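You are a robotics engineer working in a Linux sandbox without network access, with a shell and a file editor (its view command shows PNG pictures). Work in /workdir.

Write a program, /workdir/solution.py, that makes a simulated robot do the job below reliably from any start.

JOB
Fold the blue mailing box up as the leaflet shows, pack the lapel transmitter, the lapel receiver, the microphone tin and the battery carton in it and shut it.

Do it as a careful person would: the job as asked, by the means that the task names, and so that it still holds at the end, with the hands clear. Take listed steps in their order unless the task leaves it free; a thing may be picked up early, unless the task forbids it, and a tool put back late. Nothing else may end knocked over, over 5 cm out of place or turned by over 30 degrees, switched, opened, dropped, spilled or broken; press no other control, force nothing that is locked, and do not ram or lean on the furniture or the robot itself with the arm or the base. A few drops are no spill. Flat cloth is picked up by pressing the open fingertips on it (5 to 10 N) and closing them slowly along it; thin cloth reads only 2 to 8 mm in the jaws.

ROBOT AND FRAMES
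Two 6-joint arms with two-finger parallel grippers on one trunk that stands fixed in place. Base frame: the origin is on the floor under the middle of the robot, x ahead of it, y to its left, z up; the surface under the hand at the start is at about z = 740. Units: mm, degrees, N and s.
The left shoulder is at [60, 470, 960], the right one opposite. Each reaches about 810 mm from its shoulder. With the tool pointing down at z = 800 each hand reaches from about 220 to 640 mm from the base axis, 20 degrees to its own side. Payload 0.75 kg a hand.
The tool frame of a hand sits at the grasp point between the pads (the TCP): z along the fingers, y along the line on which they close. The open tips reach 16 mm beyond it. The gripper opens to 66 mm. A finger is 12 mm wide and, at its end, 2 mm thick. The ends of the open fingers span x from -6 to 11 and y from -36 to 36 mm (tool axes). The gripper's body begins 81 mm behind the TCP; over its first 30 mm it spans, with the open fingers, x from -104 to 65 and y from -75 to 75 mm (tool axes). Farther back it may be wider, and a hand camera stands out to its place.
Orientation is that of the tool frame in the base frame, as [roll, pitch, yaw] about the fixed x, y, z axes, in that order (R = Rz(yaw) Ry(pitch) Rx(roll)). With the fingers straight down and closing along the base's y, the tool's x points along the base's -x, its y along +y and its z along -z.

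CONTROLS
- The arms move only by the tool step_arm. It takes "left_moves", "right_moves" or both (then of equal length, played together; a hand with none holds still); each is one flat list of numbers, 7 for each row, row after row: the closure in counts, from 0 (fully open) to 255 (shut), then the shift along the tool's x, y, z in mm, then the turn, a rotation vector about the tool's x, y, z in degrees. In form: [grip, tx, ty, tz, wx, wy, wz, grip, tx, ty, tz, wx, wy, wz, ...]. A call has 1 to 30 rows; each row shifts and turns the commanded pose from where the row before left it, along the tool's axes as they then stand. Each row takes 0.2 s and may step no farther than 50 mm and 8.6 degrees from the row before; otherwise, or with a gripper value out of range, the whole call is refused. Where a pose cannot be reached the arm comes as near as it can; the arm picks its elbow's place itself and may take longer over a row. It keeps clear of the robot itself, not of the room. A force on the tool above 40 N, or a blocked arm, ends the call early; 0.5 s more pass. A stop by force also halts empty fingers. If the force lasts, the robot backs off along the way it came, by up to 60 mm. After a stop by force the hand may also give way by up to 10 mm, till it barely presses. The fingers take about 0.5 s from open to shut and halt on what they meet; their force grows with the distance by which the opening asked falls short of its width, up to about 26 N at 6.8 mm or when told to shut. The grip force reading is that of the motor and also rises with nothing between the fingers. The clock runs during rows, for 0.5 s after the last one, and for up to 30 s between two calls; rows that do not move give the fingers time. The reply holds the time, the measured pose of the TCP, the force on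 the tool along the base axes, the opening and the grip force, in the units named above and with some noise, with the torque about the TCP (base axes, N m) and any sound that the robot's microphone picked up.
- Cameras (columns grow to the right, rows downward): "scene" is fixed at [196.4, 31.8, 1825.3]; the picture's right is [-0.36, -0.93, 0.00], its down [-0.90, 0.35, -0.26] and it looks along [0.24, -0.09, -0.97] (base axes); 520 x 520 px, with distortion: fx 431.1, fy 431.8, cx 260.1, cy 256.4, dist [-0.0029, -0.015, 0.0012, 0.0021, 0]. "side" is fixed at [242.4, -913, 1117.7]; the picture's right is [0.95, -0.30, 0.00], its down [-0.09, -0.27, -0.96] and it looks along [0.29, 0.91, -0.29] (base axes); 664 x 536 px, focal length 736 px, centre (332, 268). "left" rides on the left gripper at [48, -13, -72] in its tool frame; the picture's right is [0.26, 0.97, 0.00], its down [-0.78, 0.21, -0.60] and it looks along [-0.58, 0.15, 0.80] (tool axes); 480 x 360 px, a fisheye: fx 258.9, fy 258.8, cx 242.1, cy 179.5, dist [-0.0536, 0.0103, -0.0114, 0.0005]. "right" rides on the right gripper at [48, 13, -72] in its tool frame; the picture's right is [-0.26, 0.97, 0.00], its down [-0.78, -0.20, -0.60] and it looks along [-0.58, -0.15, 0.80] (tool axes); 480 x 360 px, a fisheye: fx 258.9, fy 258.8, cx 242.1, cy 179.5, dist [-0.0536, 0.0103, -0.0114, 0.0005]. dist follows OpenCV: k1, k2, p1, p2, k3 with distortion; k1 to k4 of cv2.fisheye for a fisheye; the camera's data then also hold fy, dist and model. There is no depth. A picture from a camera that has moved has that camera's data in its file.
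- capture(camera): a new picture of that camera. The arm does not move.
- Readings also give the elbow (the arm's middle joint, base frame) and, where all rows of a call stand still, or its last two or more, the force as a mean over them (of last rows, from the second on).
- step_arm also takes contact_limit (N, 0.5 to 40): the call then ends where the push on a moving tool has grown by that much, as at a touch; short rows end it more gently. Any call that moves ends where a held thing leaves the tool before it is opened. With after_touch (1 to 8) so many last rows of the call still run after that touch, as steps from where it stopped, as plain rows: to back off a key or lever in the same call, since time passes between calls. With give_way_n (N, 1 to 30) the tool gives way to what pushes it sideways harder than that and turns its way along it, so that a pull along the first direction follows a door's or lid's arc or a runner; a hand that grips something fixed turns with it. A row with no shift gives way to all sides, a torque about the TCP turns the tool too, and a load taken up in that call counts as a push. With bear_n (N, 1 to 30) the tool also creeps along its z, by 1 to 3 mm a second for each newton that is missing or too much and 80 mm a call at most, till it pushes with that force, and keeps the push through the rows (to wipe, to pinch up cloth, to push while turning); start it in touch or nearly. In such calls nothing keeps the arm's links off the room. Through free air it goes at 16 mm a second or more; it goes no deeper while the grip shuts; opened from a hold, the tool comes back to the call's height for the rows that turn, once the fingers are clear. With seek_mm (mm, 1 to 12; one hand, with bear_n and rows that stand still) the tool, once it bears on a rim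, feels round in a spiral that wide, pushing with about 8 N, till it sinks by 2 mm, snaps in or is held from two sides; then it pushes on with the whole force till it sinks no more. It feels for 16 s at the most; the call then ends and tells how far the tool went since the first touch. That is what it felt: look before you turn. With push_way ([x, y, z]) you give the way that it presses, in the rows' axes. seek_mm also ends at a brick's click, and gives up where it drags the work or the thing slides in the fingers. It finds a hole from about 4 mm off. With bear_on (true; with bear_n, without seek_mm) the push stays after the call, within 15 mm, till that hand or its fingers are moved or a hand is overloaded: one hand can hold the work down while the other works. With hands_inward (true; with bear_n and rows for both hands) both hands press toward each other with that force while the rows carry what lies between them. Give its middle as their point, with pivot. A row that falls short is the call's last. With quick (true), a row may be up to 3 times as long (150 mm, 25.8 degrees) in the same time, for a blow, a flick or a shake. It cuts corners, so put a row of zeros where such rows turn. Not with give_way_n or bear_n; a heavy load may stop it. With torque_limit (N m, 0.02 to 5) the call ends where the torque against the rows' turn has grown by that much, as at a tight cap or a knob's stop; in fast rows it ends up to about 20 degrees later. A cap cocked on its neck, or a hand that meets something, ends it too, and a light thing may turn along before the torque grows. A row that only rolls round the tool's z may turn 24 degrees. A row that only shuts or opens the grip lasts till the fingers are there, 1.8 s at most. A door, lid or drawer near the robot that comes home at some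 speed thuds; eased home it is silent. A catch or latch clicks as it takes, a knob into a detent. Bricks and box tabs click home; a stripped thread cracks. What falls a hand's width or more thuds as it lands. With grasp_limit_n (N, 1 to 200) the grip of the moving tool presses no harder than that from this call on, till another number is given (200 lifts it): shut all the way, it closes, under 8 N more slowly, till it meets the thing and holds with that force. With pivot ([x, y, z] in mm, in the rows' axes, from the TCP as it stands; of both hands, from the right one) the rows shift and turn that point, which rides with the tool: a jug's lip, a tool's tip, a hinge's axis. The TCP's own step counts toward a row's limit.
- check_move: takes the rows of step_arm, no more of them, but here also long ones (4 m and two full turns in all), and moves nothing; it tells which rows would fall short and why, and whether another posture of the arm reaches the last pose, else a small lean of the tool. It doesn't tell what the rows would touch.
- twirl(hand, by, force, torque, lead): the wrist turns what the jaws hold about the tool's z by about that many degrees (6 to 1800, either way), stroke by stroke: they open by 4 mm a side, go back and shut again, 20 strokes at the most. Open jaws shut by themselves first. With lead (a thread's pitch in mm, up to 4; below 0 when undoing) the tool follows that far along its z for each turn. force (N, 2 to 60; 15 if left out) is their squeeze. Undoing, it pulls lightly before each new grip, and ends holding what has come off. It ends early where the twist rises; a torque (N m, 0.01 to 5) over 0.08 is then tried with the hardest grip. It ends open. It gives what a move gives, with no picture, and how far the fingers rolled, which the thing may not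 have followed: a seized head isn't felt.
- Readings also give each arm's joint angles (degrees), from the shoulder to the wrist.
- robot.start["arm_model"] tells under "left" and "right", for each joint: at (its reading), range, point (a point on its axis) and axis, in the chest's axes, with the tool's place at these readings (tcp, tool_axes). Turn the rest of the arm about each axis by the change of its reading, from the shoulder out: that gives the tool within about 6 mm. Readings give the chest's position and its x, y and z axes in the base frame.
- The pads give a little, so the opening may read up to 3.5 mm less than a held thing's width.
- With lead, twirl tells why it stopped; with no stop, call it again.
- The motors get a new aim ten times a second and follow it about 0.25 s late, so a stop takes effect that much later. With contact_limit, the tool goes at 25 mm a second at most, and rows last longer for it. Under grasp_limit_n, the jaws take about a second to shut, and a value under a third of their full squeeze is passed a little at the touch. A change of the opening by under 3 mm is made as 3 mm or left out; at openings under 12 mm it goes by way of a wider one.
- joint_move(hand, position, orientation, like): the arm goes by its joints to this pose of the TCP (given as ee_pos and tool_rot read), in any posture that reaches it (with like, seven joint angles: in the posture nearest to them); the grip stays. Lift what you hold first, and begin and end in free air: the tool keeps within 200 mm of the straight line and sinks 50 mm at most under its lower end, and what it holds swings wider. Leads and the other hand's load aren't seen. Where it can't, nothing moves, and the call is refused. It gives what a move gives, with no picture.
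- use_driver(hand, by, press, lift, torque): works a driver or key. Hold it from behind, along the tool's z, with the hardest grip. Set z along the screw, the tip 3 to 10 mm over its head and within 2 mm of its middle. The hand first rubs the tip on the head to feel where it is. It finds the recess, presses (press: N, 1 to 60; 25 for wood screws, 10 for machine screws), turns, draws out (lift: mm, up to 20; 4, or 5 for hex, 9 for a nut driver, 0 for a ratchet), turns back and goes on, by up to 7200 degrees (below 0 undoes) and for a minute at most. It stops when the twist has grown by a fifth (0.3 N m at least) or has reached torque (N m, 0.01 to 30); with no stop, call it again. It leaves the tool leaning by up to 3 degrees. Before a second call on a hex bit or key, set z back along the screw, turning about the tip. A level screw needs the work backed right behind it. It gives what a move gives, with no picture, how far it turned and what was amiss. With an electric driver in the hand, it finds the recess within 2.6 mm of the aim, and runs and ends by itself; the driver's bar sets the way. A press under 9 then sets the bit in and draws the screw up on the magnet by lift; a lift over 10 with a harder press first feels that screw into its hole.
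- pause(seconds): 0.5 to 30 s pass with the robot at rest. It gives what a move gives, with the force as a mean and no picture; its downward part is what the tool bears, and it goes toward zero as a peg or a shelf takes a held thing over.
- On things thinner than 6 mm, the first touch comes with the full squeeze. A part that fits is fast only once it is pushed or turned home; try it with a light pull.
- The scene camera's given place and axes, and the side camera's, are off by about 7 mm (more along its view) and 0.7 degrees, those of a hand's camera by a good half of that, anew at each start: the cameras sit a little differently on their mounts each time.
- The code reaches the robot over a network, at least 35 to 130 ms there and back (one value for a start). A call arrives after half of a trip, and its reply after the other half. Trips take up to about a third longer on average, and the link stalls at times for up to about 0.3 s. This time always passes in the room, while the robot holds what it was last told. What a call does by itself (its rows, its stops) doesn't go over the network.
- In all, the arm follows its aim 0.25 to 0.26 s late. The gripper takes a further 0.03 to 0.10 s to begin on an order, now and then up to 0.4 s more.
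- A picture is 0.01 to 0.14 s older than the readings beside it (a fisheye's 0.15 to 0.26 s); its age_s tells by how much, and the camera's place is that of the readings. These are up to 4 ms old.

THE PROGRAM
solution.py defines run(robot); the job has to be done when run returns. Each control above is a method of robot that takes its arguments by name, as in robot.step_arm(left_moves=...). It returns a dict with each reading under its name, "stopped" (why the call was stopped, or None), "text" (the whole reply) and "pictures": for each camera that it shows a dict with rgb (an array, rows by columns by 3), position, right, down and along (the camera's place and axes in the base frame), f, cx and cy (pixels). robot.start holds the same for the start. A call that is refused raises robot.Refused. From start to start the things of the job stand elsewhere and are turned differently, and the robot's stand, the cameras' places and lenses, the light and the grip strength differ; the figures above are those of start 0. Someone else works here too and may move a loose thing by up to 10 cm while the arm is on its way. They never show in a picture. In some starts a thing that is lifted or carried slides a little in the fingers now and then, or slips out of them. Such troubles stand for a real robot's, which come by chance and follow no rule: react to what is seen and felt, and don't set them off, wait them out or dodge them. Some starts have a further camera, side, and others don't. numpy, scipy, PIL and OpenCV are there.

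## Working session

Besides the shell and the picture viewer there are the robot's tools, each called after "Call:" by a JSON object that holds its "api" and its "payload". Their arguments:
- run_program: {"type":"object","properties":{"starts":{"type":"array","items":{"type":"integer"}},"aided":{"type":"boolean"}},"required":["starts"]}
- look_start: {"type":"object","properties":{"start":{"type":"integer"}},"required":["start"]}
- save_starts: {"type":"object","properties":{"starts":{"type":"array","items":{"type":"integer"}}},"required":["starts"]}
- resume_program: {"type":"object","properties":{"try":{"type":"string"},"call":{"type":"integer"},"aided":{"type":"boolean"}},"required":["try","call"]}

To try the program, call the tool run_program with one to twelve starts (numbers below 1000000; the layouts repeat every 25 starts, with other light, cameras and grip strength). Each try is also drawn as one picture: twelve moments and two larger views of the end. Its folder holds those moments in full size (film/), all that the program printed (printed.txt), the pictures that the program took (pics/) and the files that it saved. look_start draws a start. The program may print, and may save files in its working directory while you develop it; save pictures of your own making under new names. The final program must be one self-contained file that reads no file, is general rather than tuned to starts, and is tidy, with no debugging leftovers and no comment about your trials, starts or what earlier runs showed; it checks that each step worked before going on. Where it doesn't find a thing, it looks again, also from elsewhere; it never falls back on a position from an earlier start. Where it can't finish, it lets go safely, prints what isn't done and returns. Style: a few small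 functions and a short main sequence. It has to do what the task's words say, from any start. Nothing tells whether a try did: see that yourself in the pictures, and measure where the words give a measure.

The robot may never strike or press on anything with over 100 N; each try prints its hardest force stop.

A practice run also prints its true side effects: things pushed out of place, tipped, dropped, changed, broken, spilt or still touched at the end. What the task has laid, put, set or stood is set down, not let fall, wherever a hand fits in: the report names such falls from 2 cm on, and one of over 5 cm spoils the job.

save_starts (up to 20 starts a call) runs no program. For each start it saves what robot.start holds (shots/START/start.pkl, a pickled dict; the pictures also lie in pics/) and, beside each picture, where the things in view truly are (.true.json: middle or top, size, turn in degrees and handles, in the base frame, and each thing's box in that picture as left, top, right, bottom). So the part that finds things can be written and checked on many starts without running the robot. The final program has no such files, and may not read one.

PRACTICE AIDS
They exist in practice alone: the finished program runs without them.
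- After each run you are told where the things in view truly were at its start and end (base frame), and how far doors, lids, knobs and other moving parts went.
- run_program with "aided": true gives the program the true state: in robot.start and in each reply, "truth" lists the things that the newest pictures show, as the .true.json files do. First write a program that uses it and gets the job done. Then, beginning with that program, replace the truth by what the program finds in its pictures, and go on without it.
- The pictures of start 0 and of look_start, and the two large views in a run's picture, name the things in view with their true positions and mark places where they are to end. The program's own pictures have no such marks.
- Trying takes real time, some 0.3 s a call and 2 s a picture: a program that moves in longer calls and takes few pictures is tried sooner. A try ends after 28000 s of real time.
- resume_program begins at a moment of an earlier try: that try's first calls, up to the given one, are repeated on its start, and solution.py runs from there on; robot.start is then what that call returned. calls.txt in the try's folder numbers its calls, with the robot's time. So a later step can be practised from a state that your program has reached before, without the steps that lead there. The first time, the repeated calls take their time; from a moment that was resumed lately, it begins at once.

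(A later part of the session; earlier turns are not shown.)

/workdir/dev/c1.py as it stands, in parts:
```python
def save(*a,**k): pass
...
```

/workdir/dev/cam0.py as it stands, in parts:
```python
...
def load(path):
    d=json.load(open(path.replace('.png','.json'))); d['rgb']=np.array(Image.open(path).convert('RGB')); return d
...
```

```bash
cd /workdir; cat dev/p1_move.py dev/p2_see.py
```

```text
# ---------------------------------------------------------------- motion

LINK_MASSES = ((1, 0.79, (20, 0, 210)), (2, 0.32, (105, 0, 0)), (3, 0.41, (50, 0, 0)),
               (4, 0.115, (46, 0, 10)), (5, 0.85, (75, 0, 20)))


def joint_axes(hand, frames):
    s = -SIDE[hand]
    return np.array([T[:3, :3] @ a for T, a in zip(
        frames, ((0, 0, s), (0, 1, 0), (0, 1, 0), (s, 0, 0), (0, 1, 0), (s, 0, 0)))])


def weight_torques(hand, q):
    frames = links(hand, q)
    axes, out = joint_axes(hand, frames), np.zeros(6)
    for link, mass, centre in LINK_MASSES:
        arms = (apply(frames[link], centre) - np.array([T[:3, 3] for T in frames[:link + 1]])) / 1000
        out[:link + 1] += np.sum(axes[:link + 1] * np.cross(arms, (0, 0, -9.81 * mass)), axis=1)
    return out


def force_torques(hand, q, force):
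    frames = links(hand, q)
    arms = (frames[-1][:3, 3] - np.array([T[:3, 3] for T in frames[:6]])) / 1000
    return np.sum(joint_axes(hand, frames) * np.cross(arms, force), axis=1)


OPEN = 66.0
SAG = np.array([0, 0.155, 0.07, 0.2, 0.22, 0])
GIVE = np.array([0.5, 0.33, 0.25, 0.8, 0.6, 0])
DRAG = np.array([0.32, 0.16, 0.37, 0.18, 0.09, 0.38])
DRAG_BY_LOAD = np.array([0, 0.067, 0.017, 0.06, 0.03, 0])


class Arm:
    """One arm: its calibration, the pose it was told and the pose that is meant by it."""

    def __init__(self, hand, start):
        self.hand, self.errors = hand, np.zeros(15)
        self.width = OPEN
        self.restart(start)

    def restart(self, reply):
        self.posture = self.strained = self.angles(reply) + self.errors[:6]
        self.way, self.lost = np.zeros(6), True
        self.told = self.order_for(self.pose(reply), np.zeros(3))

    def angles(self, reply):
        return np.delete(reply[self.hand + '_joint angles'], 2)

    def reading(self, reply):
        axes = Rotation.from_euler('xyz', reply[self.hand + '_tool_rot'], degrees=True).as_matrix()
        return frame(reply[self.hand + '_ee_pos'], axes)

    def correction(self, q, errors):
        return frame(errors[6:9]) @ links(self.hand, q + errors[:6])[-1] @ inverse(links(self.hand, q)[-1])

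    def pose(self, reply):
        return self.correction(self.angles(reply), self.errors) @ self.reading(reply)

    def camera(self, pic, errors=None):
        e = self.errors if errors is None else errors
        return self.correction(pic['joints'], e) @ camera_pose(pic) @ twist(e[9:15])

    def joints(self, T, near=None):
        return joints_for(self.hand, frame(-self.errors[6:9]) @ T, near)[0]

    def tool(self, q):
        return frame(self.errors[6:9]) @ links(self.hand, q)[-1]

    def order_for(self, T, push):
        """The pose to tell the arm so that, with its errors, sag and friction, it truly
        gets to T and pushes there with that force."""
        q = self.joints(T, self.posture)
        weight, effort = weight_torques(self.hand, q), force_torques(self.hand, q, push)
        strained = q + GIVE * effort
        self.way = np.clip(self.way + wrap(strained - self.strained) / 0.15, -1, 1)
        self.meant, self.posture, self.strained, self.push = T, q, strained, push
        lead = self.way * (DRAG + DRAG_BY_LOAD * np.abs(weight - effort)) - SAG * weight
        return links(self.hand, strained - self.errors[:6] + lead)[-1]


class Mark:
    """A point of a hand's path: the tool's pose, its push there and the opening (None: as before)."""

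    def __init__(self, pose, push=(0, 0, 0), width=None):
        self.pose, self.push, self.width = pose, np.asarray(push, float), width

    def shifted(self, shift):
        return Mark(frame(shift) @ self.pose, width=self.width)


class Arms:
    """Both arms: turns paths of true poses into rows."""

    def __init__(self, robot):
        self.robot, self.last = robot, robot.start
        self.arm = {h: Arm(h, robot.start) for h in HANDS}

    def pose(self, hand):
        return self.arm[hand].pose(self.last)

    def here(self, hand):
        arm = self.arm[hand]
        return Mark(arm.meant, arm.push, arm.width)

    def force(self, hand):
        return np.array(self.last.get(hand + '_mean force', self.last[hand + '_contact_force']))

    def width(self, hand):
        return self.last[hand + '_width']

    def picture(self, camera):
        pic = self.robot.capture(camera=camera)['pictures'][camera]
        if camera in HANDS:
            pic['joints'] = self.arm[camera].angles(self.last)
        return pic

    def wait(self, seconds):
        self.last = self.robot.pause(seconds=seconds)

    def send(self, orders, **options):
        moves = {}
        for h, steps in orders.items():
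            arm, rows = self.arm[h], []
            for T, width in steps:
                rows += [np.clip(255 * (1 - width / OPEN), 0, 255), *untwist(inverse(arm.told) @ T)]
                arm.told = T
            moves[h + '_moves'] = [float(v) for v in rows]
        self.last = self.robot.step_arm(**moves, **options)
        log_reply(self)
        short = [h for h in orders if self.last['stopped'] or h + ' hand out of reach' in self.last['text']]
        for h in short:
            self.arm[h].restart(self.last)
        if self.last['stopped']:
            for arm in self.arm.values():
                arm.told = arm.reading(self.last)
        return not short

    def find_aim(self, hand):
        """After a move that was cut short, the arm's aim isn't known: this tells it a new one outright."""
        arm = self.arm[hand]
        arm.told, arm.lost = arm.order_for(arm.meant, np.zeros(3)), False
        self.last = self.robot.joint_move(
            hand=hand, position=arm.told[:3, 3].tolist(), like=self.last[hand + '_joint angles'],
            orientation=Rotation.from_matrix(arm.told[:3, :3]).as_euler('xyz', degrees=True).tolist())

    def move(self, paths, step=20.0, turn=6.0, rest=0, **options):
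        """Moves the hands through their lists of marks, together."""
        paths = {h: [p] if isinstance(p, Mark) else p for h, p in paths.items()}
        orders = {h: [] for h in paths}
        for i in range(max(len(p) for p in paths.values())):
            legs = {h: (self.here(h), p[min(i, len(p) - 1)]) for h, p in paths.items()}
            n = max(rows_between(a, b, step, turn) for a, b in legs.values())
            for h, (a, b) in legs.items():
                self.arm[h].width = a.width if b.width is None else b.width
                for t in np.arange(1, n + 1) / n:
                    order = self.arm[h].order_for(blend(a.pose, b.pose, t), a.push + (b.push - a.push) * t)
                    orders[h].append((order, a.width + (self.arm[h].width - a.width) * t))
        orders = self.within_row_limits({h: o + o[-1:] * rest for h, o in orders.items()})
        for first in range(0, len(next(iter(orders.values()))), 30):
            if not self.send({h: o[first:first + 30] for h, o in orders.items()}, **options):
                return False
        return True

    def insist(self, hand, most):
        """Pushes harder, up to a force, where the hand has been held back from its mark."""
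        here = self.here(hand)
        push = here.push + 0.55 * (here.pose - self.pose(hand))[:3, 3]
        self.move({hand: Mark(here.pose, push * min(1.0, most / np.linalg.norm(push)))}, rest=2)

    def travel(self, goals, clear=TABLE + 110, **options):
        """A long move by the joints, with the TCP kept above a height on the way."""
        paths = {}
        for h, goal in goals.items():
            arm = self.arm[h]
            ends = [frame((0, 0, max(0, clear - T[2, 3]))) @ T for T in (arm.meant, goal.pose)]
            a, b = arm.joints(ends[0], arm.posture), arm.joints(ends[1])
            way = [arm.tool(a + (b - a) * t) for t in np.linspace(0, 1, 9)]
            paths[h] = [Mark(frame((0, 0, max(0, clear - T[2, 3]))) @ T, width=goal.width if i else None)
                        for i, T in enumerate(way)] + [goal]
        return self.move(paths, step=40, turn=8, **options)

    def within_row_limits(self, orders):
        out = {h: [(self.arm[h].told, None)] for h in orders}
        for steps in zip(*orders.values()):
            legs = {h: (out[h][-1][0], T, width) for h, (T, width) in zip(orders, steps)}
            n = max(rows_between(Mark(a), Mark(b), 48, 8.3) for a, b, _ in legs.values())
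            for h, (a, b, width) in legs.items():
                out[h] += [(blend(a, b, k / n), width) for k in range(1, n + 1)]
        return {h: o[1:] for h, o in out.items()}


def rows_between(a, b, step, turn):
    gap = untwist(inverse(a.pose) @ b.pose)
    return int(max(np.linalg.norm(gap[:3]) / step, np.linalg.norm(gap[3:]) / turn, np.linalg.norm(b.push - a.push) / 6)) + 1


# ---------------------------------------------------------------- seeing the box

def blueness(rgb):
    """Above 0 on the blue card, below 0 on wood."""
    v = rgb.astype(np.float32)
    return (v[..., 2] - v[..., 0]) / (v[..., 2] + v[..., 0] + 20)


def sample(image, pixels):
    px = np.asarray(pixels, np.float32)
    flat = px.reshape(-1, px.shape[-2], 2)
    out = cv2.remap(image, flat[..., 0], flat[..., 1], cv2.INTER_LINEAR, borderMode=cv2.BORDER_CONSTANT)
    return out.reshape(px.shape[:-1] + image.shape[2:])


def outline_samples(spacing=7.0):
    """Points along the panels' borders: panel, place on the blank, and direction of the border."""
    names, points, along = [], [], []
    for name, (_, _, _, outline) in PANELS.items():
        corners = np.array(outline, float)
        for a, b in zip(corners, np.roll(corners, -1, axis=0)):
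            n = max(1, int(np.linalg.norm(b - a) / spacing))
            for k in range(n):
                names.append(name)
                points.append(a + (b - a) * (k + 0.5) / n)
                along.append(unit(b - a))
    return np.array(names), np.array(points), np.array(along)


EDGE_PANEL, EDGE_POINT, EDGE_ALONG = outline_samples()


def edge_points(folds):
    """The borders' points on the card's two faces, and points a little further along, in the box's frame."""
    frames = panel_frames(folds)
    T = np.array([frames[n] for n in EDGE_PANEL])
    middle = np.einsum('nij,nj->ni', T[:, :3, :2], EDGE_POINT) + T[:, :3, 3] + T[:, :3, 2] * CARD / 2
    return middle, np.einsum('nij,nj->ni', T[:, :3, :2], EDGE_ALONG), T[:, :3, 2] * CARD / 2


def silhouette(pic, camera, folds, scale=2):
    """The box's mask in a picture, with the camera given in the box's frame."""
    h, w = pic['rgb'].shape[:2]
    mask = np.zeros((h * scale, w * scale), np.uint8)
    middle, _, half = edge_points(folds)
    for name, T in panel_frames(folds).items():
        corners = np.array(PANELS[name][3], float)
        border = np.concatenate([np.linspace(a, b, 10, endpoint=False) for a, b in zip(corners, np.roll(corners, -1, 0))])
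        for z in (0, CARD):
            px = project(pic, camera, apply(T, np.c_[border, np.full(len(border), z)]))
            cv2.fillPoly(mask, [np.round(np.clip((px + 0.5) * scale - 0.5, -5000, 5000) * 8).astype(np.int32)], 1, shift=3)
    return cv2.resize(mask.astype(np.float32), (w, h), interpolation=cv2.INTER_AREA)


def match_edges(pic, camera, folds, reach):
    """For the points of the box's silhouette: where card turns to wood near them.
    Gives their numbers, the face they lie on, the picture's normals and the pixels found."""
    middle, along, half = edge_points(folds)
    px = project(pic, camera, middle)
    tangent = project(pic, camera, middle + along) - px
    normal = np.c_[tangent[:, 1], -tangent[:, 0]] / (np.linalg.norm(tangent, axis=1, keepdims=True) + 1e-9)
    face = np.sum((project(pic, camera, middle + half) - px) * normal, axis=1)
    mask = silhouette(pic, camera, folds)
    probe = (np.abs(face)[:, None] + np.array([2.0, 4.0, 7.0]))[..., None] * normal[:, None]
    ahead, behind = sample(mask, px[:, None] + probe), sample(mask, px[:, None] - probe)
    out = np.where(ahead.max(1) < 0.3, 1, 0) - np.where(behind.max(1) < 0.3, 1, 0)
    normal = normal * out[:, None]
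    start = px + np.abs(face)[:, None] * normal
    steps = np.arange(-reach - 4, reach + 4.01, 0.5)
    rgb = sample(pic['rgb'].astype(np.float32), start[:, None] + steps[None, :, None] * normal[:, None])
    blue, light = blueness(rgb), rgb.max(axis=2)
    card, wood = (blue > 0.1) & (light > 30), (blue < -0.04) & (light > 70)
    edge = card[:, :-14] & card[:, 2:-12] & wood[:, 12:-2] & wood[:, 14:]
    red = rgb[..., 0]
    rise = np.where(edge, red[:, 9:-5] - red[:, 5:-9], 0) * np.exp(-0.5 * (steps[7:-7] / (0.8 * reach + 1))**2)
    best = rise.argmax(axis=1)
    good = np.flatnonzero((out != 0) & (rise.max(axis=1) > 8) & (apply(inverse(camera), middle)[:, 2] > 25))
    window = red[good[:, None], best[good, None] + np.arange(15)]
    low, high = window[:, :3].mean(1, keepdims=True), window[:, -3:].mean(1, keepdims=True)
    share = np.clip((window - low) / np.maximum(high - low, 1), 0, 1)
    offset = steps[best[good] + 14] + 0.25 - 0.5 * share.sum(axis=1)
    return good, np.sign(face * out)[good], normal[good], start[good] + offset[:, None] * normal[good]


def edge_errors(pic, camera, folds, match):
    good, face, normal, found = match
    middle, _, half = edge_points(folds)
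    return np.sum((project(pic, camera, middle[good] + face[:, None] * half[good]) - found) * normal, axis=1)
```

```bash
cd /workdir; cat dev/p3_calib.py dev/p4_fold.py
```

```text
# ---------------------------------------------------------------- calibration

ERROR_SIZES = np.r_[0.4, 0.5, 0.6, 1.0, 2.5, 3.5, 6, 6, 4, 3, 3, 4, 0.4, 0.4, 0.4]


def calibrate(arm, pics, box):
    """Fits the arm's joint offsets, base place and camera mount to its pictures of the flat blank."""
    x = arm.errors / ERROR_SIZES
    for reach in (40, 25, 12, 6, 3):
        cameras = [inverse(box) @ arm.camera(p, x * ERROR_SIZES) for p in pics]
        matches = [match_edges(p, c, {}, reach) for p, c in zip(pics, cameras)]
        middle, _, half = edge_points({})
        points = [apply(box, middle[m[0]] + m[1][:, None] * half[m[0]]) for m in matches]

        def errors(x):
            return np.concatenate([np.sum((project(p, arm.camera(p, x * ERROR_SIZES), P) - m[3]) * m[2], axis=1)
                                   for p, P, m in zip(pics, points, matches)] + [x * 0.7])
        fit = least_squares(errors, x, loss='soft_l1' if reach > 10 else 'cauchy', f_scale=max(0.7, reach / 8), max_nfev=8)
        x = fit.x
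    arm.errors = x * ERROR_SIZES
    return np.median(np.abs(fit.fun)), len(fit.fun)


def survey(arms, box):
    for h in HANDS:
        s, pics = SIDE[h], []
        shoulder = np.array([60, 470 * s])
        centre = apply(box, (0, 60, 0))[:2]
        heading = np.degrees(np.arctan2(*(centre - shoulder)[::-1]))
        for back, height, turn, slope, roll in ((40, 200, 0, 55, 0), (60, 120, -25 * s, 50, -60 * s), (40, 130, 0, 80, -90 * s),
                                                (0, 100, 0, 50, 0), (40, 130, 0, 75, 90 * s), (20, 150, 25 * s, 50, 60 * s)):
            axes = tool_axes(heading + turn, slope, roll)
            T = frame(np.r_[centre - back * unit(np.r_[axes[:2, 2]]), TABLE + height], axes)
            while joints_for(h, T)[1] < 15:
                T[:2, 3] -= 10 * unit(centre - shoulder)
            arms.travel({h: Mark(T)}, clear=TABLE + 80, rest=2)
            pics.append(arms.picture(h))
        arms.travel({h: PARKED[h]})
        log('calib', h, calibrate(arms.arm[h], pics, box), arms.arm[h].errors)
        arm = arms.arm[h]
        arm.meant, arm.posture = arms.pose(h), arm.joints(arms.pose(h))
        arm.strained = arm.posture


PARKED = {h: Mark(frame((270, 440 * SIDE[h], 930), tool_axes(0, 90))) for h in HANDS}


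# ---------------------------------------------------------------- folding

SIGN = {1: '+', -1: '-'}


class Box:
    """The box's frame has x away from the robot and y towards the lid, so it is
    a mirrored frame where the lid lies to the right."""

    def __init__(self, x, y, yaw, mirror):
        self.place, self.mirror, self.folds = np.array([x, y, yaw], float), mirror, {}
        self.lid_hand, self.front_hand = HANDS[::mirror]

    def pose(self, place=None):
        return flat_pose(*(self.place if place is None else place)) @ np.diag([1, self.mirror, 1, 1])

    def mark(self, point, axes, tip, push=(0, 0, 0), width=None):
        """Puts a point of the tool (tip) at a point of the box."""
        B = self.pose()
        R = B[:3, :3] @ axes
        return Mark(frame(apply(B, point) - R @ np.asarray(tip, float), R * (1, self.mirror, 1)), B[:3, :3] @ push, width)


def fingertip(axes, y=0.0):
    """The lowest corner of a fingertip, in the tool's frame."""
    return np.array([3.5 - 4.5 * np.clip(axes[2, 0] / 0.15, -1, 1), y, 15.0])


class Crease:
    """A crease of the flat blank, seen from the place where a finger works on it."""

    def __init__(self, point, outward, reach):
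        self.point, self.out, self.reach = np.r_[point, CARD / 2], np.r_[outward, 0.0], reach

    def ways(self, angle):
        """The directions along the panel and of its folding, at this angle."""
        c, s = cos_sin(angle)
        return c * self.out + s * UP, c * UP - s * self.out

    def at(self, angle, radius, behind=0.0):
        along, onward = self.ways(angle)
        return self.point + radius * along - behind * onward

    def push(self, angle, onward, inward=0.0):
        return np.dot((-inward, onward), self.ways(angle))


def hold_down(arms, box, hand, spot, heading, slope=60, roll=0, force=18):
    axes = tool_axes(heading, slope, roll)
    tip = fingertip(axes)
    arms.travel({hand: box.mark((*spot, 40), axes, tip, width=0)})
    arms.move({hand: [box.mark((*spot, 6), axes, tip), box.mark((*spot, CARD), axes, tip, (0, 0, -force))]}, step=12)


def let_go(arms, hand, height=70):
    here = arms.here(hand)
    arms.move({hand: [here.shifted((0, 0, 0)), here.shifted((0, 0, height))]}, step=15)


def prying_axes(crease, lean, flip, undercut=15):
    """An open hand over a panel's edge, with the outer finger's pad tilted up towards it.
    The hand leans along the crease by an angle. Gives the axes and that finger's tip."""
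    (c, s), (cl, sl) = cos_sin(undercut), cos_sin(lean)
    along = cl * (-s * crease.out - c * UP) + sl * np.cross(UP, crease.out)
    axes = aim(along, flip * (c * crease.out - s * UP))
    return axes, fingertip(axes, flip * OPEN / 2)


def pry(arms, box, hand, holder, crease, lean, flip, angle=28):
    """Presses a fingertip against a flat panel's edge and lifts it by friction till the crease gives.
    If the edge slips off, the finger springs inwards, and it begins again."""
    axes, tip = prying_axes(crease, lean, flip)
    out, edge = crease.out, crease.at(0, crease.reach, CARD / 2)
    held, outward = arms.here(holder), box.pose()[:3, :3] @ out
    arms.travel({hand: box.mark(edge + 9 * out + 25 * UP, axes, tip, width=OPEN)})
    for force in (14, 16, 18, 20):
        arms.move({hand: [box.mark(edge + 9 * out + 3 * UP, axes, tip), box.mark(edge + 7 * out, axes, tip, -5 * UP)]}, step=8)
        arms.move({hand: box.mark(edge, axes, tip, -force * out - 5 * UP), holder: Mark(held.pose, held.push + 0.6 * force * outward)},
                  step=3, rest=1)
        arms.move({hand: [box.mark(edge, axes, tip, -force * out - down * UP) for down in (4, 3, 2, 1, 0, 0, -1)] +
                   [box.mark(crease.at(a, crease.reach, 1), axes, tip, crease.push(a, 2 + a / 20, force))
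                    for a in (1, 1, 2, 4, 6, 8, *np.linspace(11, angle, 6))]}, step=8)
        caught = (arms.here(hand).pose - arms.pose(hand))[:3, 3] @ outward < 7
        log_state(arms, box, 'pried %s' % caught, hand, tip)
        arms.move({hand: box.mark(edge + 9 * out + 8 * UP, axes, tip), holder: held}, step=5)
        if caught:
            break
    log_state(arms, box, 'released', hand, tip)


def fold_over(arms, box, hand, holder, crease, lean, flip, angle, seconds=6.0):
    """Gets a finger under a panel that stands off the table, overbends it, and eases it back."""
    axes, tip = prying_axes(crease, lean, flip)
    r, held = crease.reach - 12, arms.here(holder)

    def at(a, radius, behind=2.0, push=(0, 0, 0)):
        width = np.interp(a, (75, 140), (OPEN, 30))
        return box.mark(crease.at(a, radius, behind), axes, tip * (1, width / OPEN, 1), push, width)
    way = [at(0, crease.reach + 4, 0), at(0, crease.reach - 3, 0, -2 * crease.out)]
    way += [at(a, r + 7 * (a < 50), 2 + 12 * max(0, 1 - a / 75), crease.push(a, 3.5 + a / 75, 2 * (a < 60))) for a in np.linspace(28, angle, 10)]
    arms.move({hand: way, holder: [Mark(held.pose, held.push - 0.7 * m.push * (1, 1, 0)) for m in way]}, step=6)
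    if seconds:
        for _ in range(4):
            arms.wait(seconds / 4)
            arms.insist(hand, 14)
    log_state(arms, box, 'folded', hand, tip * (1, 30 / OPEN, 1))
    arms.move({hand: [at(a, r) for a in np.linspace(angle - 10, 0.43 * angle, 5)], holder: held}, step=8)
    let_go(arms, hand, 60)


def park(arms, *hands):
    arms.travel({h: PARKED[h] for h in hands})
    for h in hands:
        if arms.arm[h].lost:
            arms.find_aim(h)
            arms.move({h: PARKED[h]})


def slide(arms, box, holder, goal):
    """Slides the box to a place under the hand that holds it down."""
    held, start = arms.here(holder), arms.pose(holder)
    wanted, done = np.r_[goal - box.place[:2], 0.0], np.zeros(3)
    for force in (7, 10, 12):
        if np.linalg.norm(wanted - done) > 4:
            push = -15 * UP + force * unit(wanted - done)
            arms.move({holder: [Mark(frame(shift) @ held.pose, push) for shift in (done, wanted)]}, step=10, rest=1)
            done = (arms.pose(holder) - start)[:3, 3] * (1, 1, 0)
    arms.move({holder: Mark(frame(done) @ held.pose, held.push)})
    box.place[:2] += done[:2]


def raise_side(arms, box, s):
    hand, holder = box.front_hand, box.lid_hand
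    y, lean, heading = (-35, 35, -65) if s > 0 else (25, -10, -85)
    crease = Crease((s * HALF_W, y), (s, 0), 53)
    hold_down(arms, box, holder, (-35 * s, y), heading, 52)
    if s < 0:
        slide(arms, box, holder, (428, box.place[1]))
    locate(arms, box)
    pry(arms, box, hand, holder, crease, lean, 1)
    locate(arms, box)
    fold_over(arms, box, hand, holder, crease, lean, 1, 149)
    park(arms, hand)
    let_go(arms, holder)
    box.folds.update({'side' + SIGN[s]: 92, 'front ear' + SIGN[s]: -30, 'back ear' + SIGN[s]: -30})
    log_state(arms, box, 'side', hand, np.zeros(3))


def turn_ear(arms, box, hand, s, e, angle):
    """Sweeps an ear round with the shut fingers and overbends it. The tips push it low down and rise
    at first, so that the side stays upright and the ear's corner stays off the flat wall under it."""
    def at(a, push=0.0, lift=0.0):
        c, n = cos_sin(a)
        axes = tool_axes(-e * (90 - s * np.interp(a, (-45, 10, 30, 150), (8, -16, -16, 33))), 50)
        along, onward = np.array([-s * n, e * c, 0]), np.array([-s * c, -e * n, 0])
        hinge = (s * 103, e * 78.5, np.interp(a, (5, 40, 75), (7, 13, 5)) + lift)
        return box.mark(hinge + 48 * along - 3 * onward, axes, fingertip(axes), push * (onward - UP * (a > 60)), 0)
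    arms.travel({hand: at(-62, lift=20)})
    arms.move({hand: [at(-62)] + [at(a, 1.5) for a in (-45, -30, -15, 5, 15, 25, 40)]}, step=6, rest=1)
    log_state(arms, box, 'ear 40', hand, fingertip(tool_axes(0, 50)))
    arms.move({hand: [at(a, 1.5) for a in np.linspace(55, angle, 7)]}, step=8)
    arms.wait(3)
    log_state(arms, box, 'ear', hand, fingertip(tool_axes(0, 50)))
    arms.move({hand: [at(a, lift=2) for a in np.linspace(angle - 15, 65, 6)] + [at(60, lift=75)]}, step=12)
    box.folds[('front', 'back')[e > 0] + ' ear' + SIGN[s]] = 90


def turn_ears(arms, box, e):
    hand, holder = (box.lid_hand, box.front_hand)[::e]
    hold_down(arms, box, holder, (0, -50 * e), 75 * e, 55, force=14)
    if e > 0:
        slide(arms, box, holder, (415, -25 * box.mirror))
    locate(arms, box)
    for s in (1, -1):
        turn_ear(arms, box, hand, s, e, 140)
    park(arms, hand)
    let_go(arms, holder)
    park(arms, holder)
    log_state(arms, box, 'ears', hand, np.zeros(3))


def pinch_walls(arms, box, hand):
    """Pinches the inner wall to the front wall, low down and a little harder each time.
    That walks the tabs over the base till they drop into their slots."""
    def at(width, y, z, push=(0, 0, 0)):
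        return box.mark((0, y, z), aim(-UP, np.array([0, 1, 0])), (3.5, 0, 15), push, width)
    arms.move({hand: [at(36, -67, 11), at(36, -67, 4, -2 * UP)]}, step=5, rest=1)
    arms.move({hand: at(20, -73, 5)}, step=3, rest=1)
    for width in (14, 11, 9, 7.5, 6.5, 5.5, 4.5, 3, 0):
        arms.move({hand: at(width, -77, 5)}, step=3, rest=2)
        tab_state(arms, 'pinch %.1f' % width, hand)
        arms.move({hand: at(arms.width(hand) + 4, -77, 5)}, rest=1)
    tab_state(arms, 'open', hand)
    arms.move({hand: [at(30, -78, 6), at(30, -78, 85)]}, step=8)


def seat_tabs(arms, box, hand):
    """Presses on the rim till the tabs are home."""
    def at(z, force=0):
        return box.mark((0, -75.5, z), tool_axes(-90, 90), (3.5, 0, 15), -force * UP, 50)
    arms.move({hand: at(85)}, turn=8)
    arms.move({hand: [at(61), at(56, 4), at(56, 14), at(56, 23)]}, step=5, rest=3)
    log_state(arms, box, 'seated', hand, (3.5, 0, 15))
    arms.move({hand: [at(56), at(90)]}, step=12)


def roll_front(arms, box):
    """Raises the front wall with the upper fingertip, rolls the inner wall over the ears
    and pinches the two together, so that the tabs go home."""
    hand, holder = box.front_hand, box.lid_hand
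    crease = Crease((0, -HALF_D), (0, -1), 111.1)
    hold_down(arms, box, holder, (0, 45), -75, 52)
    slide(arms, box, holder, (410, -80 * box.mirror))
    locate(arms, box)
    pry(arms, box, hand, holder, crease, 0, -1, angle=36)
    fold_over(arms, box, hand, holder, crease, 0, -1, 80, seconds=0)
    log_state(arms, box, 'front up', hand, np.zeros(3))
    locate(arms, box)

    def at(point, slope, width, push=(0, 0, 0)):
        c, s = cos_sin(slope)
        return box.mark(point, aim((0, c, -s), np.array([0, s, c])), (3.5, width / 2, 15), push, width)

    def rolled(b):
        (c, s), (ch, sh) = cos_sin(b), cos_sin(min(b - 13, 95))
        normal, r = np.array([0, -c, s]), np.interp(b, (0, 90), (38, 47))
        point = np.array([0, -HALF_D + 6.8 * sh + r * s, 54.5 + 6.8 * ch + r * c]) + 1.3 * normal
        slope = np.interp(b, (0, 90, 165), (60, 68, 90))
        width = np.interp(b, (45, 90), (50, 59)) if b < 90 else (point[1] + HALF_D + 1.3) / cos_sin(slope)[1]
        return at(point, slope, width, -5 * normal + (0, np.interp(b, (90, 180), (0, 5)), 0))
    arms.move({hand: [at(crease.at(70, 190), 60, 20), at(crease.at(25, 150), 55, 0), at(crease.at(25, 105), 55, 0)]})
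    arms.move({hand: [at(crease.at(a, 97, 3), 55 + a / 18, np.interp(a, (45, 80), (0, 50)), crease.push(a, 2.5))
                      for a in np.linspace(35, 88, 7)]}, step=8)
    arms.move({hand: [rolled(b) for b in (*range(0, 160, 15), 160)]}, step=5, rest=1)
    save(arms, 'rolled', box=box)
    pinch_walls(arms, box, hand)
    seat_tabs(arms, box, hand)
    park(arms, hand)
    slide(arms, box, holder, (410, -125 * box.mirror))
    let_go(arms, holder)
    park(arms, holder)
    box.folds.update(front=90, rim=90, inner=90)
    log_state(arms, box, 'front', hand, np.zeros(3), ('scene', 'side'))


def raise_wing(arms, box, s):
    hand, holder = box.lid_hand, box.front_hand
    y, lean, heading = (238, -35, 65) if s > 0 else (207, 10, 85)
    crease = Crease((s * 96, y), (s, 0), 45)
    hold_down(arms, box, holder, (-35 * s, y), heading, 52)
    slide(arms, box, holder, (408 - 12 * s, -115 * box.mirror))
    locate(arms, box)
    pry(arms, box, hand, holder, crease, lean, -1)
    locate(arms, box)
    fold_over(arms, box, hand, holder, crease, lean, -1, 148)
    park(arms, hand)
    let_go(arms, holder)
    box.folds['wing' + SIGN[s]] = 88
    log_state(arms, box, 'wing', hand, np.zeros(3))


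def raise_flap(arms, box):
    hand, holder = box.lid_hand, box.front_hand
    crease = Crease((-18, 287.5), (0, 1), 44.5)
    hold_down(arms, box, holder, (30, 202), 80, 50)
    locate(arms, box)
    pry(arms, box, hand, holder, crease, -18, 1)
    locate(arms, box)
    fold_over(arms, box, hand, holder, crease, -18, 1, 125, seconds=0)
    park(arms, hand)
    let_go(arms, holder)
    box.folds['flap'] = 65
    log_state(arms, box, 'flap', hand, np.zeros(3))


def drag(arms, box, goal):
    """Slides the blank to a place with the shut fingers of both hands pressed on it."""
    spots = {box.lid_hand: (0, 210, CARD), box.front_hand: (0, -70, CARD)}
    axes = {}
    for h, spot in spots.items():
        way = apply(box.pose((box.place + goal) / 2), spot)[:2] - (60, 470 * SIDE[h])
        far = max(np.linalg.norm(apply(box.pose(p), spot)[:2] - (60, 470 * SIDE[h])) for p in (box.place, goal))
        axes[h] = tool_axes(np.degrees(np.arctan2(way[1], way[0])) - 15 * SIDE[h], np.interp(far, (560, 720), (75, 45)))

    def marks(place, height=0.0, push=(0, 0, 0)):
        return {h: Mark(frame(apply(box.pose(place), spots[h]) + height * UP - axes[h] @ fingertip(axes[h]), axes[h]), push, 0)
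                for h in spots}
    arms.travel(marks(box.place, 35))
    steps = [marks(box.place, 4), marks(box.place, 0, (0, 0, -8))]
    steps += [marks(box.place + (goal - box.place) * t, 0, (0, 0, -8)) for t in np.linspace(0.125, 1, 8)]
    arms.move({h: [m[h] for m in steps] for h in spots}, step=10, rest=1)
    arms.move({h: [arms.here(h).shifted((0, 0, 0)), arms.here(h).shifted((0, 0, 60))] for h in spots}, step=15)
    box.place = np.array(goal, float)
    park(arms, *HANDS)


def work_place(box):
    return np.array([390.0, -80.0 * box.mirror, 0.0])
```

```bash
cd /workdir; cat dev/p5_shut.py dev/x_util.py; cat dev/e1.py; echo ------; cat dev/e2.py; cat dev/mk.sh dev/lg.sh
```

```text
# ---------------------------------------------------------------- shutting

def lid_point(back, lid, radius, inward=0.0):
    """A point on the lid's outer face (or inward of it), with the back wall and the lid at these angles."""
    return apply(panel_frames({'back': back, 'lid': lid})['lid'], (0, 134.5 + radius, inward))


def press_rim(arms, box, force):
    axes = tool_axes(90, 48)
    tip = fingertip(axes)
    arms.travel({box.front_hand: box.mark((0, -77, 80), axes, tip, width=40)})
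    arms.move({box.front_hand: [box.mark((0, -77, 59), axes, tip), box.mark((0, -77, 56), axes, tip, -4 * UP)]}, step=6, rest=1)
    arms.move({box.front_hand: box.mark((0, -77, 56), axes, tip, (0, 2, -force))}, rest=2)
    log_state(arms, box, 'rim', box.front_hand, tip)


def raise_lid(arms, box):
    """Swings the lid off the table by a wing."""
    hand = box.lid_hand

    def on_wing(back, width, off=0.0):
        T, axes = panel_frames({'back': back})['lid'], tool_axes(-90, 59)
        return box.mark(apply(T, (-96, 195, 20) - off * axes[:, 2]), T[:3, :3] @ axes, (3.5, 0, 15), width=width)
    arms.travel({hand: on_wing(0, 34, 50)})
    arms.move({hand: [on_wing(0, 34), on_wing(0, 0)]}, step=10, rest=3)
    log_state(arms, box, 'gripped', hand, (3.5, 0, 15))
    arms.move({hand: [on_wing(a, 0) for a in range(5, 56, 5)]}, step=10, rest=5)
    log_state(arms, box, 'lifted', hand, (3.5, 0, 15), ('scene', 'side'))
    arms.move({hand: [on_wing(a, 0) for a in (46, 37, 28)] + [on_wing(28, 34)] * 2 + [on_wing(28, 34, 50)]}, step=12)
    log_state(arms, box, 'let go', hand, (3.5, 0, 15), ('scene', 'side'))


def behind_lid(box, angle, radius, force=0.0):
    back, (c, s) = min(angle, np.interp(angle, (90, 120), (86, 90))), cos_sin(angle)
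    axes = tool_axes(np.interp(angle, (90, 150), (-85, -68)), np.interp(angle, (20, 150), (42, 56)))
    return box.mark(lid_point(back, angle - back, radius), axes, (3.5, 0, 15), force * np.array([0, -s, c]), 0)


def on_flap(box, angle, flap, radius, off=0.0, force=0.0):
    """The front hand's shut tips on the flap's outer face, with the back wall upright."""
    T, axes = panel_frames({'back': 90, 'lid': angle - 90, 'flap': flap})['flap'], tool_axes(90, 42)
    return box.mark(apply(T, (0, 287.5 + radius, -off - 2)), axes, (3.5, 0, 15), force * T[:3, 2], 0)


def shut_lid(arms, box):
    hand, holder = box.lid_hand, box.front_hand
    st = lambda t, h=hand: log_state(arms, box, t, h, (3.5, 0, 15), ('scene',))
    arms.travel({hand: behind_lid(box, 4, 200)}, clear=TABLE + 170)
    arms.move({hand: [behind_lid(box, 5, 125)] + [behind_lid(box, a, np.interp(a, (15, 60), (120, 105)), 1) for a in range(15, 91, 15)]}, step=12, rest=2)
    st('upright')
    arms.move({hand: [behind_lid(box, a, 103, 1.5) for a in (100, 110, 120, 135, 146)]}, step=10, rest=1)
    st('over')
    save(arms, 'over', box=box)
    tuck_flap(arms, box)


def tuck_flap(arms, box):
    hand, holder = box.lid_hand, box.front_hand
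    st = lambda t, h=hand: log_state(arms, box, t, h, (3.5, 0, 15), ('scene',))
    here = arms.here(holder)
    arms.move({holder: [here.shifted((0, 0, 0)), here.shifted(box.pose()[:3, :3] @ (0, -45, 15)), on_flap(box, 156, 50, 38, 25)]}, step=12)
    R = 50
    arms.move({hand: [behind_lid(box, 146, R, 2), behind_lid(box, 156, R, 2)]}, step=6, rest=1)
    st('156')
    for f, r in ((62, 38), (75, 36), (90, 34), (106, 32)):
        arms.move({holder: on_flap(box, 156, f, r, 0, 1 + (f - 60) / 20)}, step=5, rest=1)
        st('flap %d' % f, holder)
    for a, f in ((161, 105), (166, 103)):
        arms.move({hand: behind_lid(box, a, R, 2.5), holder: on_flap(box, a, f, 30, 0, 3)}, step=5, rest=1)
        st('in %d' % a)
    arms.move({holder: arms.here(holder).shifted(box.pose()[:3, :3] @ (0, -35, 12))}, step=6)
    st('out')
    arms.move({hand: [behind_lid(box, 167, 100, 3)] + [behind_lid(box, a, 100, 3) for a in (172, 176, 180)] + [behind_lid(box, 180, 100, 8)]}, step=5, rest=2)
    st('pressed')
    save(arms, 'pressed', box=box)
    arms.wait(20)
    for a in (175, 165, 150):
        arms.move({hand: behind_lid(box, a, 100)}, step=6, rest=2)
        st('off %d' % a)
    arms.wait(30)
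    st('later')

import pickle, os
np.set_printoptions(precision=1,suppress=True,linewidth=200)
SHORT={'left':'L','right':'R','front':'F','back':'B','wall':'w','lid wing':'wing','inner':'in','lid flap':'flap',' ':''}
def truth(r):
    return {t['name'].replace('blue mailing box','box').replace('box ',''):t for t in r.get('truth',[])}
def short(k):
    for a,b in SHORT.items(): k=k.replace(a,b)
    return k
def angles(r):
    t=truth(r); b=t.get('box',{})
    return '%s %s%s '%(b.get('centre',[0])[:2],b.get('yaw'),' tilt %s'%b['tilt'] if b.get('tilt') else '')+' '.join('%s=%d'%(short(k),round(v['now'])) for k,v in sorted(t.items()) if 'now' in v and abs(v['now'])>1.5)
LOG=open('log.txt','a')
def log(*a):
    print(*[round(v,2) if isinstance(v,float) else v for v in a],file=LOG,flush=True)
CAMS=['scene']
def snap(A,tag,cams=None):
    t={}
    for c in cams or CAMS:
        try: r=A.robot.capture(camera=c)
        except A.robot.Refused: continue
        t.update({x['name']:x for x in r.get('truth',[])})
        cv2.imwrite('s_%03d_%s_%s.png'%(len([f for f in os.listdir('.') if f.startswith('s_')]),tag.replace(' ','_'),c),r['pictures'][c]['rgb'][...,::-1])
    return {'truth':list(t.values())}
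def log_state(A,box,tag,h,tip,cams=None):
    p=apply(inverse(box.pose())@A.pose(h),np.asarray(tip)*(1,box.mirror,1)); m=apply(inverse(box.pose())@A.arm[h].meant,np.asarray(tip)*(1,box.mirror,1))
    log('#',tag,'tip',p,'err',p-m,'w',A.width(h),'|',angles(snap(A,tag,cams)))
def true_place(r):
    t=truth(r); b=t['box']; ys=[]
    for k,v in t.items():
        if k in('front wall','back wall') and 'axis' in v:
            a=np.degrees(np.arctan2(v['axis'][1],v['axis'][0])); ys.append(b['yaw']+(a-b['yaw']+90)%180-90)
    yaw=wrap(np.mean(ys+[b['yaw']])); m=1 if abs(yaw)<90 else -1
    return b['centre'][0],b['centre'][1],yaw if m>0 else wrap(yaw+180),m
def locate(A,box):
    box.place=np.array(true_place(snap(A,'locate',('scene','side')))[:3])
BASE=[0]
def save(A,name,**kw):
    pickle.dump(({h:a.__dict__ for h,a in A.arm.items()},{k:(v.__dict__ if isinstance(v,Box) else v) for k,v in kw.items()},BASE[0]+A.robot._n-1),open(name+'.pkl','wb')); log('saved',name,'resume at',BASE[0]+A.robot._n-1)
def restore(robot,path):
    A=Arms.__new__(Arms); A.robot,A.last=robot,robot.start; A.arm={}
    d,kw,BASE[0]=pickle.load(open('/workdir/runs/'+path+'.pkl','rb'))
    for h in HANDS: A.arm[h]=Arm.__new__(Arm); A.arm[h].lost=False; A.arm[h].__dict__.update(d[h])
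    if 'left_ee_pos' not in A.last: A.last=robot.pause(seconds=0.5)
    box=Box.__new__(Box); box.__dict__.update(kw.pop('box'))
    return A,box,kw

STD=('stops so far','stopped','text','clock','chest position','chest axes','truth','pictures')
def log_reply(A):
    r=A.last; odd={k:v for k,v in r.items() if k not in STD and not k.startswith(('left_','right_')) and 'joints allow' not in k}
    if odd or r['stopped']: log('!! call',BASE[0]+A.robot._n-1,str(odd)[:130])
def tab_state(A,tag,h):
    t=truth(snap(A,'tab',('scene','side'))); g=lambda k:t[k]['now'] if k in t else np.nan
    f=dict(front=g('front wall'),rim=g('wall top'),inner=g('inner wall'))
    p=apply(panel_frames({k:np.nan_to_num(v,nan=89.5) for k,v in f.items()})['inner'],(0,-195.5,1.3))
    log(tag,'angles',*f.values(),'tab y %.2f z %.2f'%(p[1],p[2]),'w',A.width(h),'grip',A.last[h+'_grip_force'])
def run(robot):
    A=Arms(robot); park(A,*HANDS)
    box=Box(*true_place(snap(A,'start',('scene',))))
    survey(A,box.pose()); save(A,'calibrated',box=box)
    drag(A,box,work_place(box)); log_state(A,box,'dragged','left',np.zeros(3)); locate(A,box); save(A,'dragged',box=box)
    raise_side(A,box,1); save(A,'far',box=box)
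    raise_side(A,box,-1); park(A,*HANDS); save(A,'near',box=box)
    turn_ears(A,box,-1); turn_ears(A,box,1); save(A,'ears',box=box)
------
def run(robot):
    A,box,_=restore(robot,'059_start10/over')
    locate(A,box); tuck_flap(A,box); save(A,'shut',box=box)
#!/bin/bash
cd /workdir; cat dev/p[0-9]*.py dev/x_util.py "$@" > solution.py; python3 -m py_compile solution.py
#!/bin/bash
R=${1:-$(/workdir/dev/last.sh)}; echo $R; cat $R/log.txt | sed -e 's/ [LR][BF]ear=\(8[5-9]\|9[0-2]\)//g; s/ [LR]side=\(89\|90\)//g; s/ Fw=\(89\|90\)//; s/  */ /g' | cut -c1-190; tail -5 $R/printed.txt
```

```bash
cd /workdir; ls start0/pics shots/10 shots/10/pics; cat dev/t_lay.py; cat dev/lg.sh dev/last.sh dev/mont.py; python3 -c "
import json
t=json.load(open('shots/10/pics/000_scene.true.json'))
for x in (t if isinstance(t,list) else t['things']): print(x)
" | cut -c1-400; ls runs | tail -30; ls /workdir/pics | head
```

```text
shots/10:
pics
start.pkl

shots/10/pics:
000_left.json
000_left.png
000_left.true.json
000_right.json
000_right.png
000_right.true.json
000_scene.json
000_scene.png
000_scene.true.json
000_side.json
000_side.png
000_side.true.json

start0/pics:
000_left.json
000_left.png
000_right.json
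000_right.png
000_scene.json
000_scene.png
000_side.json
000_side.png
import json,glob,pickle,os
exec(open('/workdir/dev/p0_core.py').read())
def things(s):
    t={}
    for f in glob.glob('/workdir/shots/%d/pics/*.true.json'%s):
        t.update({x['name']:x for x in json.load(open(f))['things']})
    return t
if __name__=='__main__':
  names=set()
  for s in range(25):
    t=things(s); names|=set(t); b=t['blue mailing box']; out='%2d box %d,%d,%d '%(s,*b['centre'][:2],b['yaw'])
    for n in ('lapel transmitter','lapel receiver','microphone tin','battery carton'):
        if n not in t: out+=' | ?'; continue
        c=np.array(t[n]['centre']); h='left' if c[1]>0 else 'right'; best=None
        rad=np.degrees(np.arctan2(c[1]-470*SIDE[h],c[0]-60))
        heads=[rad] if 'tin' in n else [t[n]['yaw']+90,t[n]['yaw']-90]
        for sl in (78,70,60,50,42):
            sp=max(joints_for(h,frame((c[0],c[1],758),tool_axes(hd,sl)))[1] for hd in heads)
            if sp>25: best=sl; break
        out+=' | %d,%d off %d sl %s'%(c[0],c[1],min(abs(wrap(hd-rad)) for hd in heads),best)
    print(out)
  print([n for n in names if 'mailing' not in n])
#!/bin/bash
R=${1:-$(/workdir/dev/last.sh)}; echo $R; cat $R/log.txt | sed -e 's/ [LR][BF]ear=\(8[5-9]\|9[0-2]\)//g; s/ [LR]side=\(89\|90\)//g; s/ Fw=\(89\|90\)//; s/  */ /g' | cut -c1-190; tail -5 $R/printed.txt
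#!/bin/bash
ls -d /workdir/runs/* | sort -V | tail -1
import sys
from PIL import Image, ImageDraw
def mont(files,out,cols=2,scale=1.0):
    ims=[Image.open(f).convert('RGB') for f in files]
    ims=[i.resize((int(i.width*scale),int(i.height*scale)),Image.LANCZOS) for i in ims]
    w=max(i.width for i in ims);h=max(i.height for i in ims)
    M=Image.new('RGB',(w*cols,h*((len(ims)+cols-1)//cols)))
    for k,i in enumerate(ims):
        ImageDraw.Draw(i).text((2,2),files[k].split('/')[-1],fill=(255,255,0)); M.paste(i,((k%cols)*w,(k//cols)*h))
    M.save(out)
if __name__=="__main__":
    import os
    if os.path.exists("/tmp/m.png"): os.remove("/tmp/m.png")
    mont(sys.argv[3:],'/tmp/m.png',int(sys.argv[1]),float(sys.argv[2]))
{'name': 'blue mailing box', 'centre': [388.0, -31.0, 741.0], 'size': [203.0, 163.0, 3.0], 'yaw': 1.0, 'tilt': 0, 'foot_top_z': [740.0, 743.0], 'box': [231, 240, 317, 339]}
{'name': 'lapel transmitter', 'centre': [514.0, -312.0, 750.0], 'size': [46.0, 75.0, 20.0], 'yaw': -90.0, 'tilt': 0, 'foot_top_z': [740.0, 760.0], 'box': [377, 203, 403, 236]}
{'name': 'blue mailing box inside', 'top': [388.0, -30.0, 743.0], 'size': [176.0, 126.0], 'yaw': 1.0}
{'name': 'lapel receiver', 'centre': [383.0, -343.0, 750.0], 'size': [46.0, 71.0, 20.0], 'yaw': -22.0, 'tilt': 0, 'foot_top_z': [740.0, 760.0]}
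{'name': 'microphone tin', 'centre': [565.0, 422.0, 749.0], 'size': [49.0, 49.0, 19.0], 'yaw': -160.0, 'tilt': 0, 'foot_top_z': [740.0, 759.0], 'box': [52, 222, 75, 245]}
{'name': 'battery carton', 'centre': [548.0, 304.0, 748.0], 'size': [31.0, 54.0, 17.0], 'yaw': 34.0, 'tilt': 0, 'foot_top_z': [740.0, 757.0], 'box': [102, 222, 131, 248]}
{'name': 'blue mailing box front wall', 'centre': [389.0, -140.0, 741.0], 'moves': 'turns', 'axis': [-1.0, -0.01, 0.0], 'pivot': [389.0, -113.0, 741.0], 'now': -0.0, 'shut_open': [90.0, 0.0], 'box': [303, 238, 341, 330]}
{'name': 'blue mailing box left lid wing', 'centre': [268.0, 182.0, 741.0], 'handles': [[251.0, 194.0, 741.0]], 'moves': 'turns', 'axis': [-0.01, 1.0, 0.0], 'pivot': [288.0, 179.0, 741.0], 'now': 0.0, 'shut_open': [90.0, 0.0], 'box': [150, 340, 214, 368]}
{'name': 'blue mailing box lid', 'centre': [385.0, 180.0, 741.0], 'moves': 'turns', 'axis': [1.0, 0.01, 0.0], 'pivot': [386.0, 103.0, 741.0], 'now': 0.0, 'shut_open': [90.0, 0.0], 'box': [139, 253, 217, 349]}
{'name': 'blue mailing box back wall', 'centre': [387.0, 77.0, 741.0], 'moves': 'turns', 'axis': [1.0, 0.01, 0.0], 'pivot': [387.0, 50.0, 741.0], 'now': -0.0, 'shut_open': [90.0, 0.0], 'box': [207, 249, 242, 342]}
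{'name': 'blue mailing box wall top', 'centre': [390.0, -170.0, 741.0], 'moves': 'turns', 'axis': [-1.0, -0.01, 0.0], 'pivot': [390.0, -166.0, 741.0], 'now': -0.0, 'shut_open': [90.0, 0.0], 'box': [332, 274, 344, 325]}
{'name': 'blue mailing box left back ear', 'centre': [259.0, 74.0, 741.0], 'handles': [[269.0, 97.0, 741.0]], 'moves': 'turns', 'axis': [1.0, 0.01, 0.0], 'pivot': [258.0, 45.0, 741.0], 'now': 0.0, 'shut_open': [90.0, 0.0], 'box': [216, 339, 246, 364]}
{'name': 'blue mailing box left front ear', 'centre': [261.0, -141.0, 741.0], 'handles': [[272.0, -163.0, 741.0]], 'moves': 'turns', 'axis': [-1.0, -0.01, 0.0], 'pivot': [260.0, -111.0, 741.0], 'now': -0.0, 'shut_open': [90.0, 0.0], 'box': [316, 327, 346, 353]}
{'name': 'blue mailing box inner wall', 'centre': [390.0, -199.0, 741.0], 'handles': [[390.0, -217.0, 741.0]], 'moves': 'turns', 'axis': [-1.0, -0.01, 0.0], 'pivot': [390.0, -173.0, 741.0], 'now': -0.0, 'shut_open': [90.0, 0.0], 'box': [336, 270, 367, 324]}
{'name': 'blue mailing box left side', 'centre': [260.0, -33.0, 741.0], 'moves': 'turns', 'axis': [-0.01, 1.0, 0.0], 'pivot': [286.0, -33.0, 741.0], 'now': 0.0, 'shut_open': [90.0, 0.0], 'box': [243, 329, 320, 363]}
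{'name': 'blue mailing box lid flap', 'centre': [384.0, 278.0, 741.0], 'handles': [[384.0, 293.0, 741.0]], 'moves': 'turns', 'axis': [1.0, 0.01, 0.0], 'pivot': [384.0, 256.0, 741.0], 'now': 0.0, 'shut_open': [90.0, 0.0], 'box': [120, 265, 146, 347]}
032_start10
033_start10
034_start10
035_start10
036_start10
037_start10
038_start10
039_start10
040_start10
041_start10
042_start10
043_start10
044_start10
045_start10
046_start10
047_start10
048_start10
049_start10
050_start10
051_start10
052_start10
053_start10
054_start10
055_start10
056_start10
057_start10
058_start10
059_start10
060_start10
061_start10
```

View /workdir/start0/pics/000_scene.png

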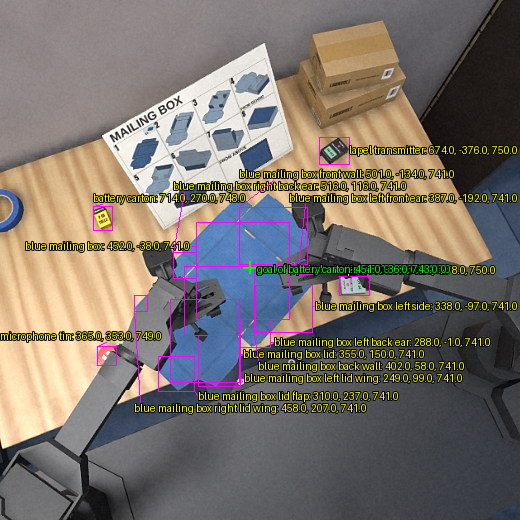

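```bash
cd /workdir; python3 -c "
from PIL import Image
import glob
best=[]
for s in range(25):
    import json
    j=json.load(open('shots/%d/pics/000_scene.json'%s)); best.append((j['f'] if 'f' in j else 0,s))
print(sorted(best)[-6:]); print(j)
"; ls runs/026_start10 runs/026_start10/pics | head -60; ls dev/old
```

```text
[(587.0, 20), (602.2, 19), (626.7, 23), (636.6, 18), (648.7, 10), (651.5, 8)]
{'position': [131.6, 146.2, 1927.8], 'right': [-0.0282, -0.9996, 0.0], 'down': [-0.958, 0.0271, -0.2854], 'along': [0.2853, -0.0081, -0.9584], 'f': 379.8, 'cx': 260.1, 'cy': 256.4, 'fy': 380.4, 'dist': [-0.0029, -0.015, 0.0012, 0.0021, 0], 'model': 'radial', 'age_s': 0.031}
runs/026_start10:
calibrated.pkl
calls.txt
dragged.pkl
ears.pkl
far.pkl
film
film.png
log.txt
near.pkl
pics
printed.txt
s_000_start_scene.png
s_001_dragged_scene.png
s_002_locate_scene.png
s_003_locate_side.png
s_004_locate_scene.png
s_005_locate_side.png
s_006_at_edge_scene.png
s_007_pried_scene.png
s_008_released_scene.png
s_009_locate_scene.png
s_010_locate_side.png
s_011_folded_scene.png
s_012_side_scene.png
s_013_locate_scene.png
s_014_locate_side.png
s_015_at_edge_scene.png
s_016_pried_scene.png
s_017_released_scene.png
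s_018_locate_scene.png
s_019_locate_side.png
s_020_folded_scene.png
s_021_side_scene.png
s_022_locate_scene.png
s_023_locate_side.png
s_024_ear_scene.png
s_025_ear_scene.png
s_026_ears_scene.png
s_027_locate_scene.png
s_028_locate_side.png
s_029_ear_scene.png
s_030_ear_scene.png
s_031_ears_scene.png
solution.py

runs/026_start10/pics:
000_left.json
000_left.png
000_right.json
000_right.png
000_scene.json
000_scene.png
000_side.json
000_side.png
002_scene.json
002_scene.png
004_left.json
004_left.png
007_left.json
e1.py
e2.py
e3.py
e4.py
e5.py
e6.py
p0_core.py
p1_move.py
p2_see.py
p3_calib.py
x_util.py
```

```bash
cd /workdir; python3 - <<'E'
import json,numpy as np,cv2
exec(open('dev/p0_core.py').read())
from PIL import Image
ims=[]
for s in (8,10):
    im=Image.open('shots/%d/pics/000_scene.png'%s).convert('RGB'); ims.append(im)
M=Image.new('RGB',(1040,520)); M.paste(ims[0],(0,0)); M.paste(ims[1],(520,0)); M.save('/tmp/m.png')
E
python3 dev/mont.py 3 0.8 runs/026_start10/pics/0{04,07,09}_left.png runs/026_start10/pics/*_right.png; ls runs/026_start10/pics/*.png | head -30
```

```text
runs/026_start10/pics/000_left.png
runs/026_start10/pics/000_right.png
runs/026_start10/pics/000_scene.png
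runs/026_start10/pics/000_side.png
runs/026_start10/pics/002_scene.png
runs/026_start10/pics/004_left.png
runs/026_start10/pics/007_left.png
runs/026_start10/pics/009_left.png
runs/026_start10/pics/012_left.png
runs/026_start10/pics/014_left.png
runs/026_start10/pics/017_left.png
runs/026_start10/pics/021_right.png
runs/026_start10/pics/023_right.png
runs/026_start10/pics/026_right.png
runs/026_start10/pics/028_right.png
runs/026_start10/pics/031_right.png
runs/026_start10/pics/033_right.png
runs/026_start10/pics/042_scene.png
runs/026_start10/pics/043_scene.png
runs/026_start10/pics/044_side.png
runs/026_start10/pics/048_scene.png
runs/026_start10/pics/049_side.png
runs/026_start10/pics/054_scene.png
runs/026_start10/pics/056_scene.png
runs/026_start10/pics/058_scene.png
runs/026_start10/pics/059_scene.png
runs/026_start10/pics/060_side.png
runs/026_start10/pics/065_scene.png
runs/026_start10/pics/070_scene.png
runs/026_start10/pics/075_scene.png
```

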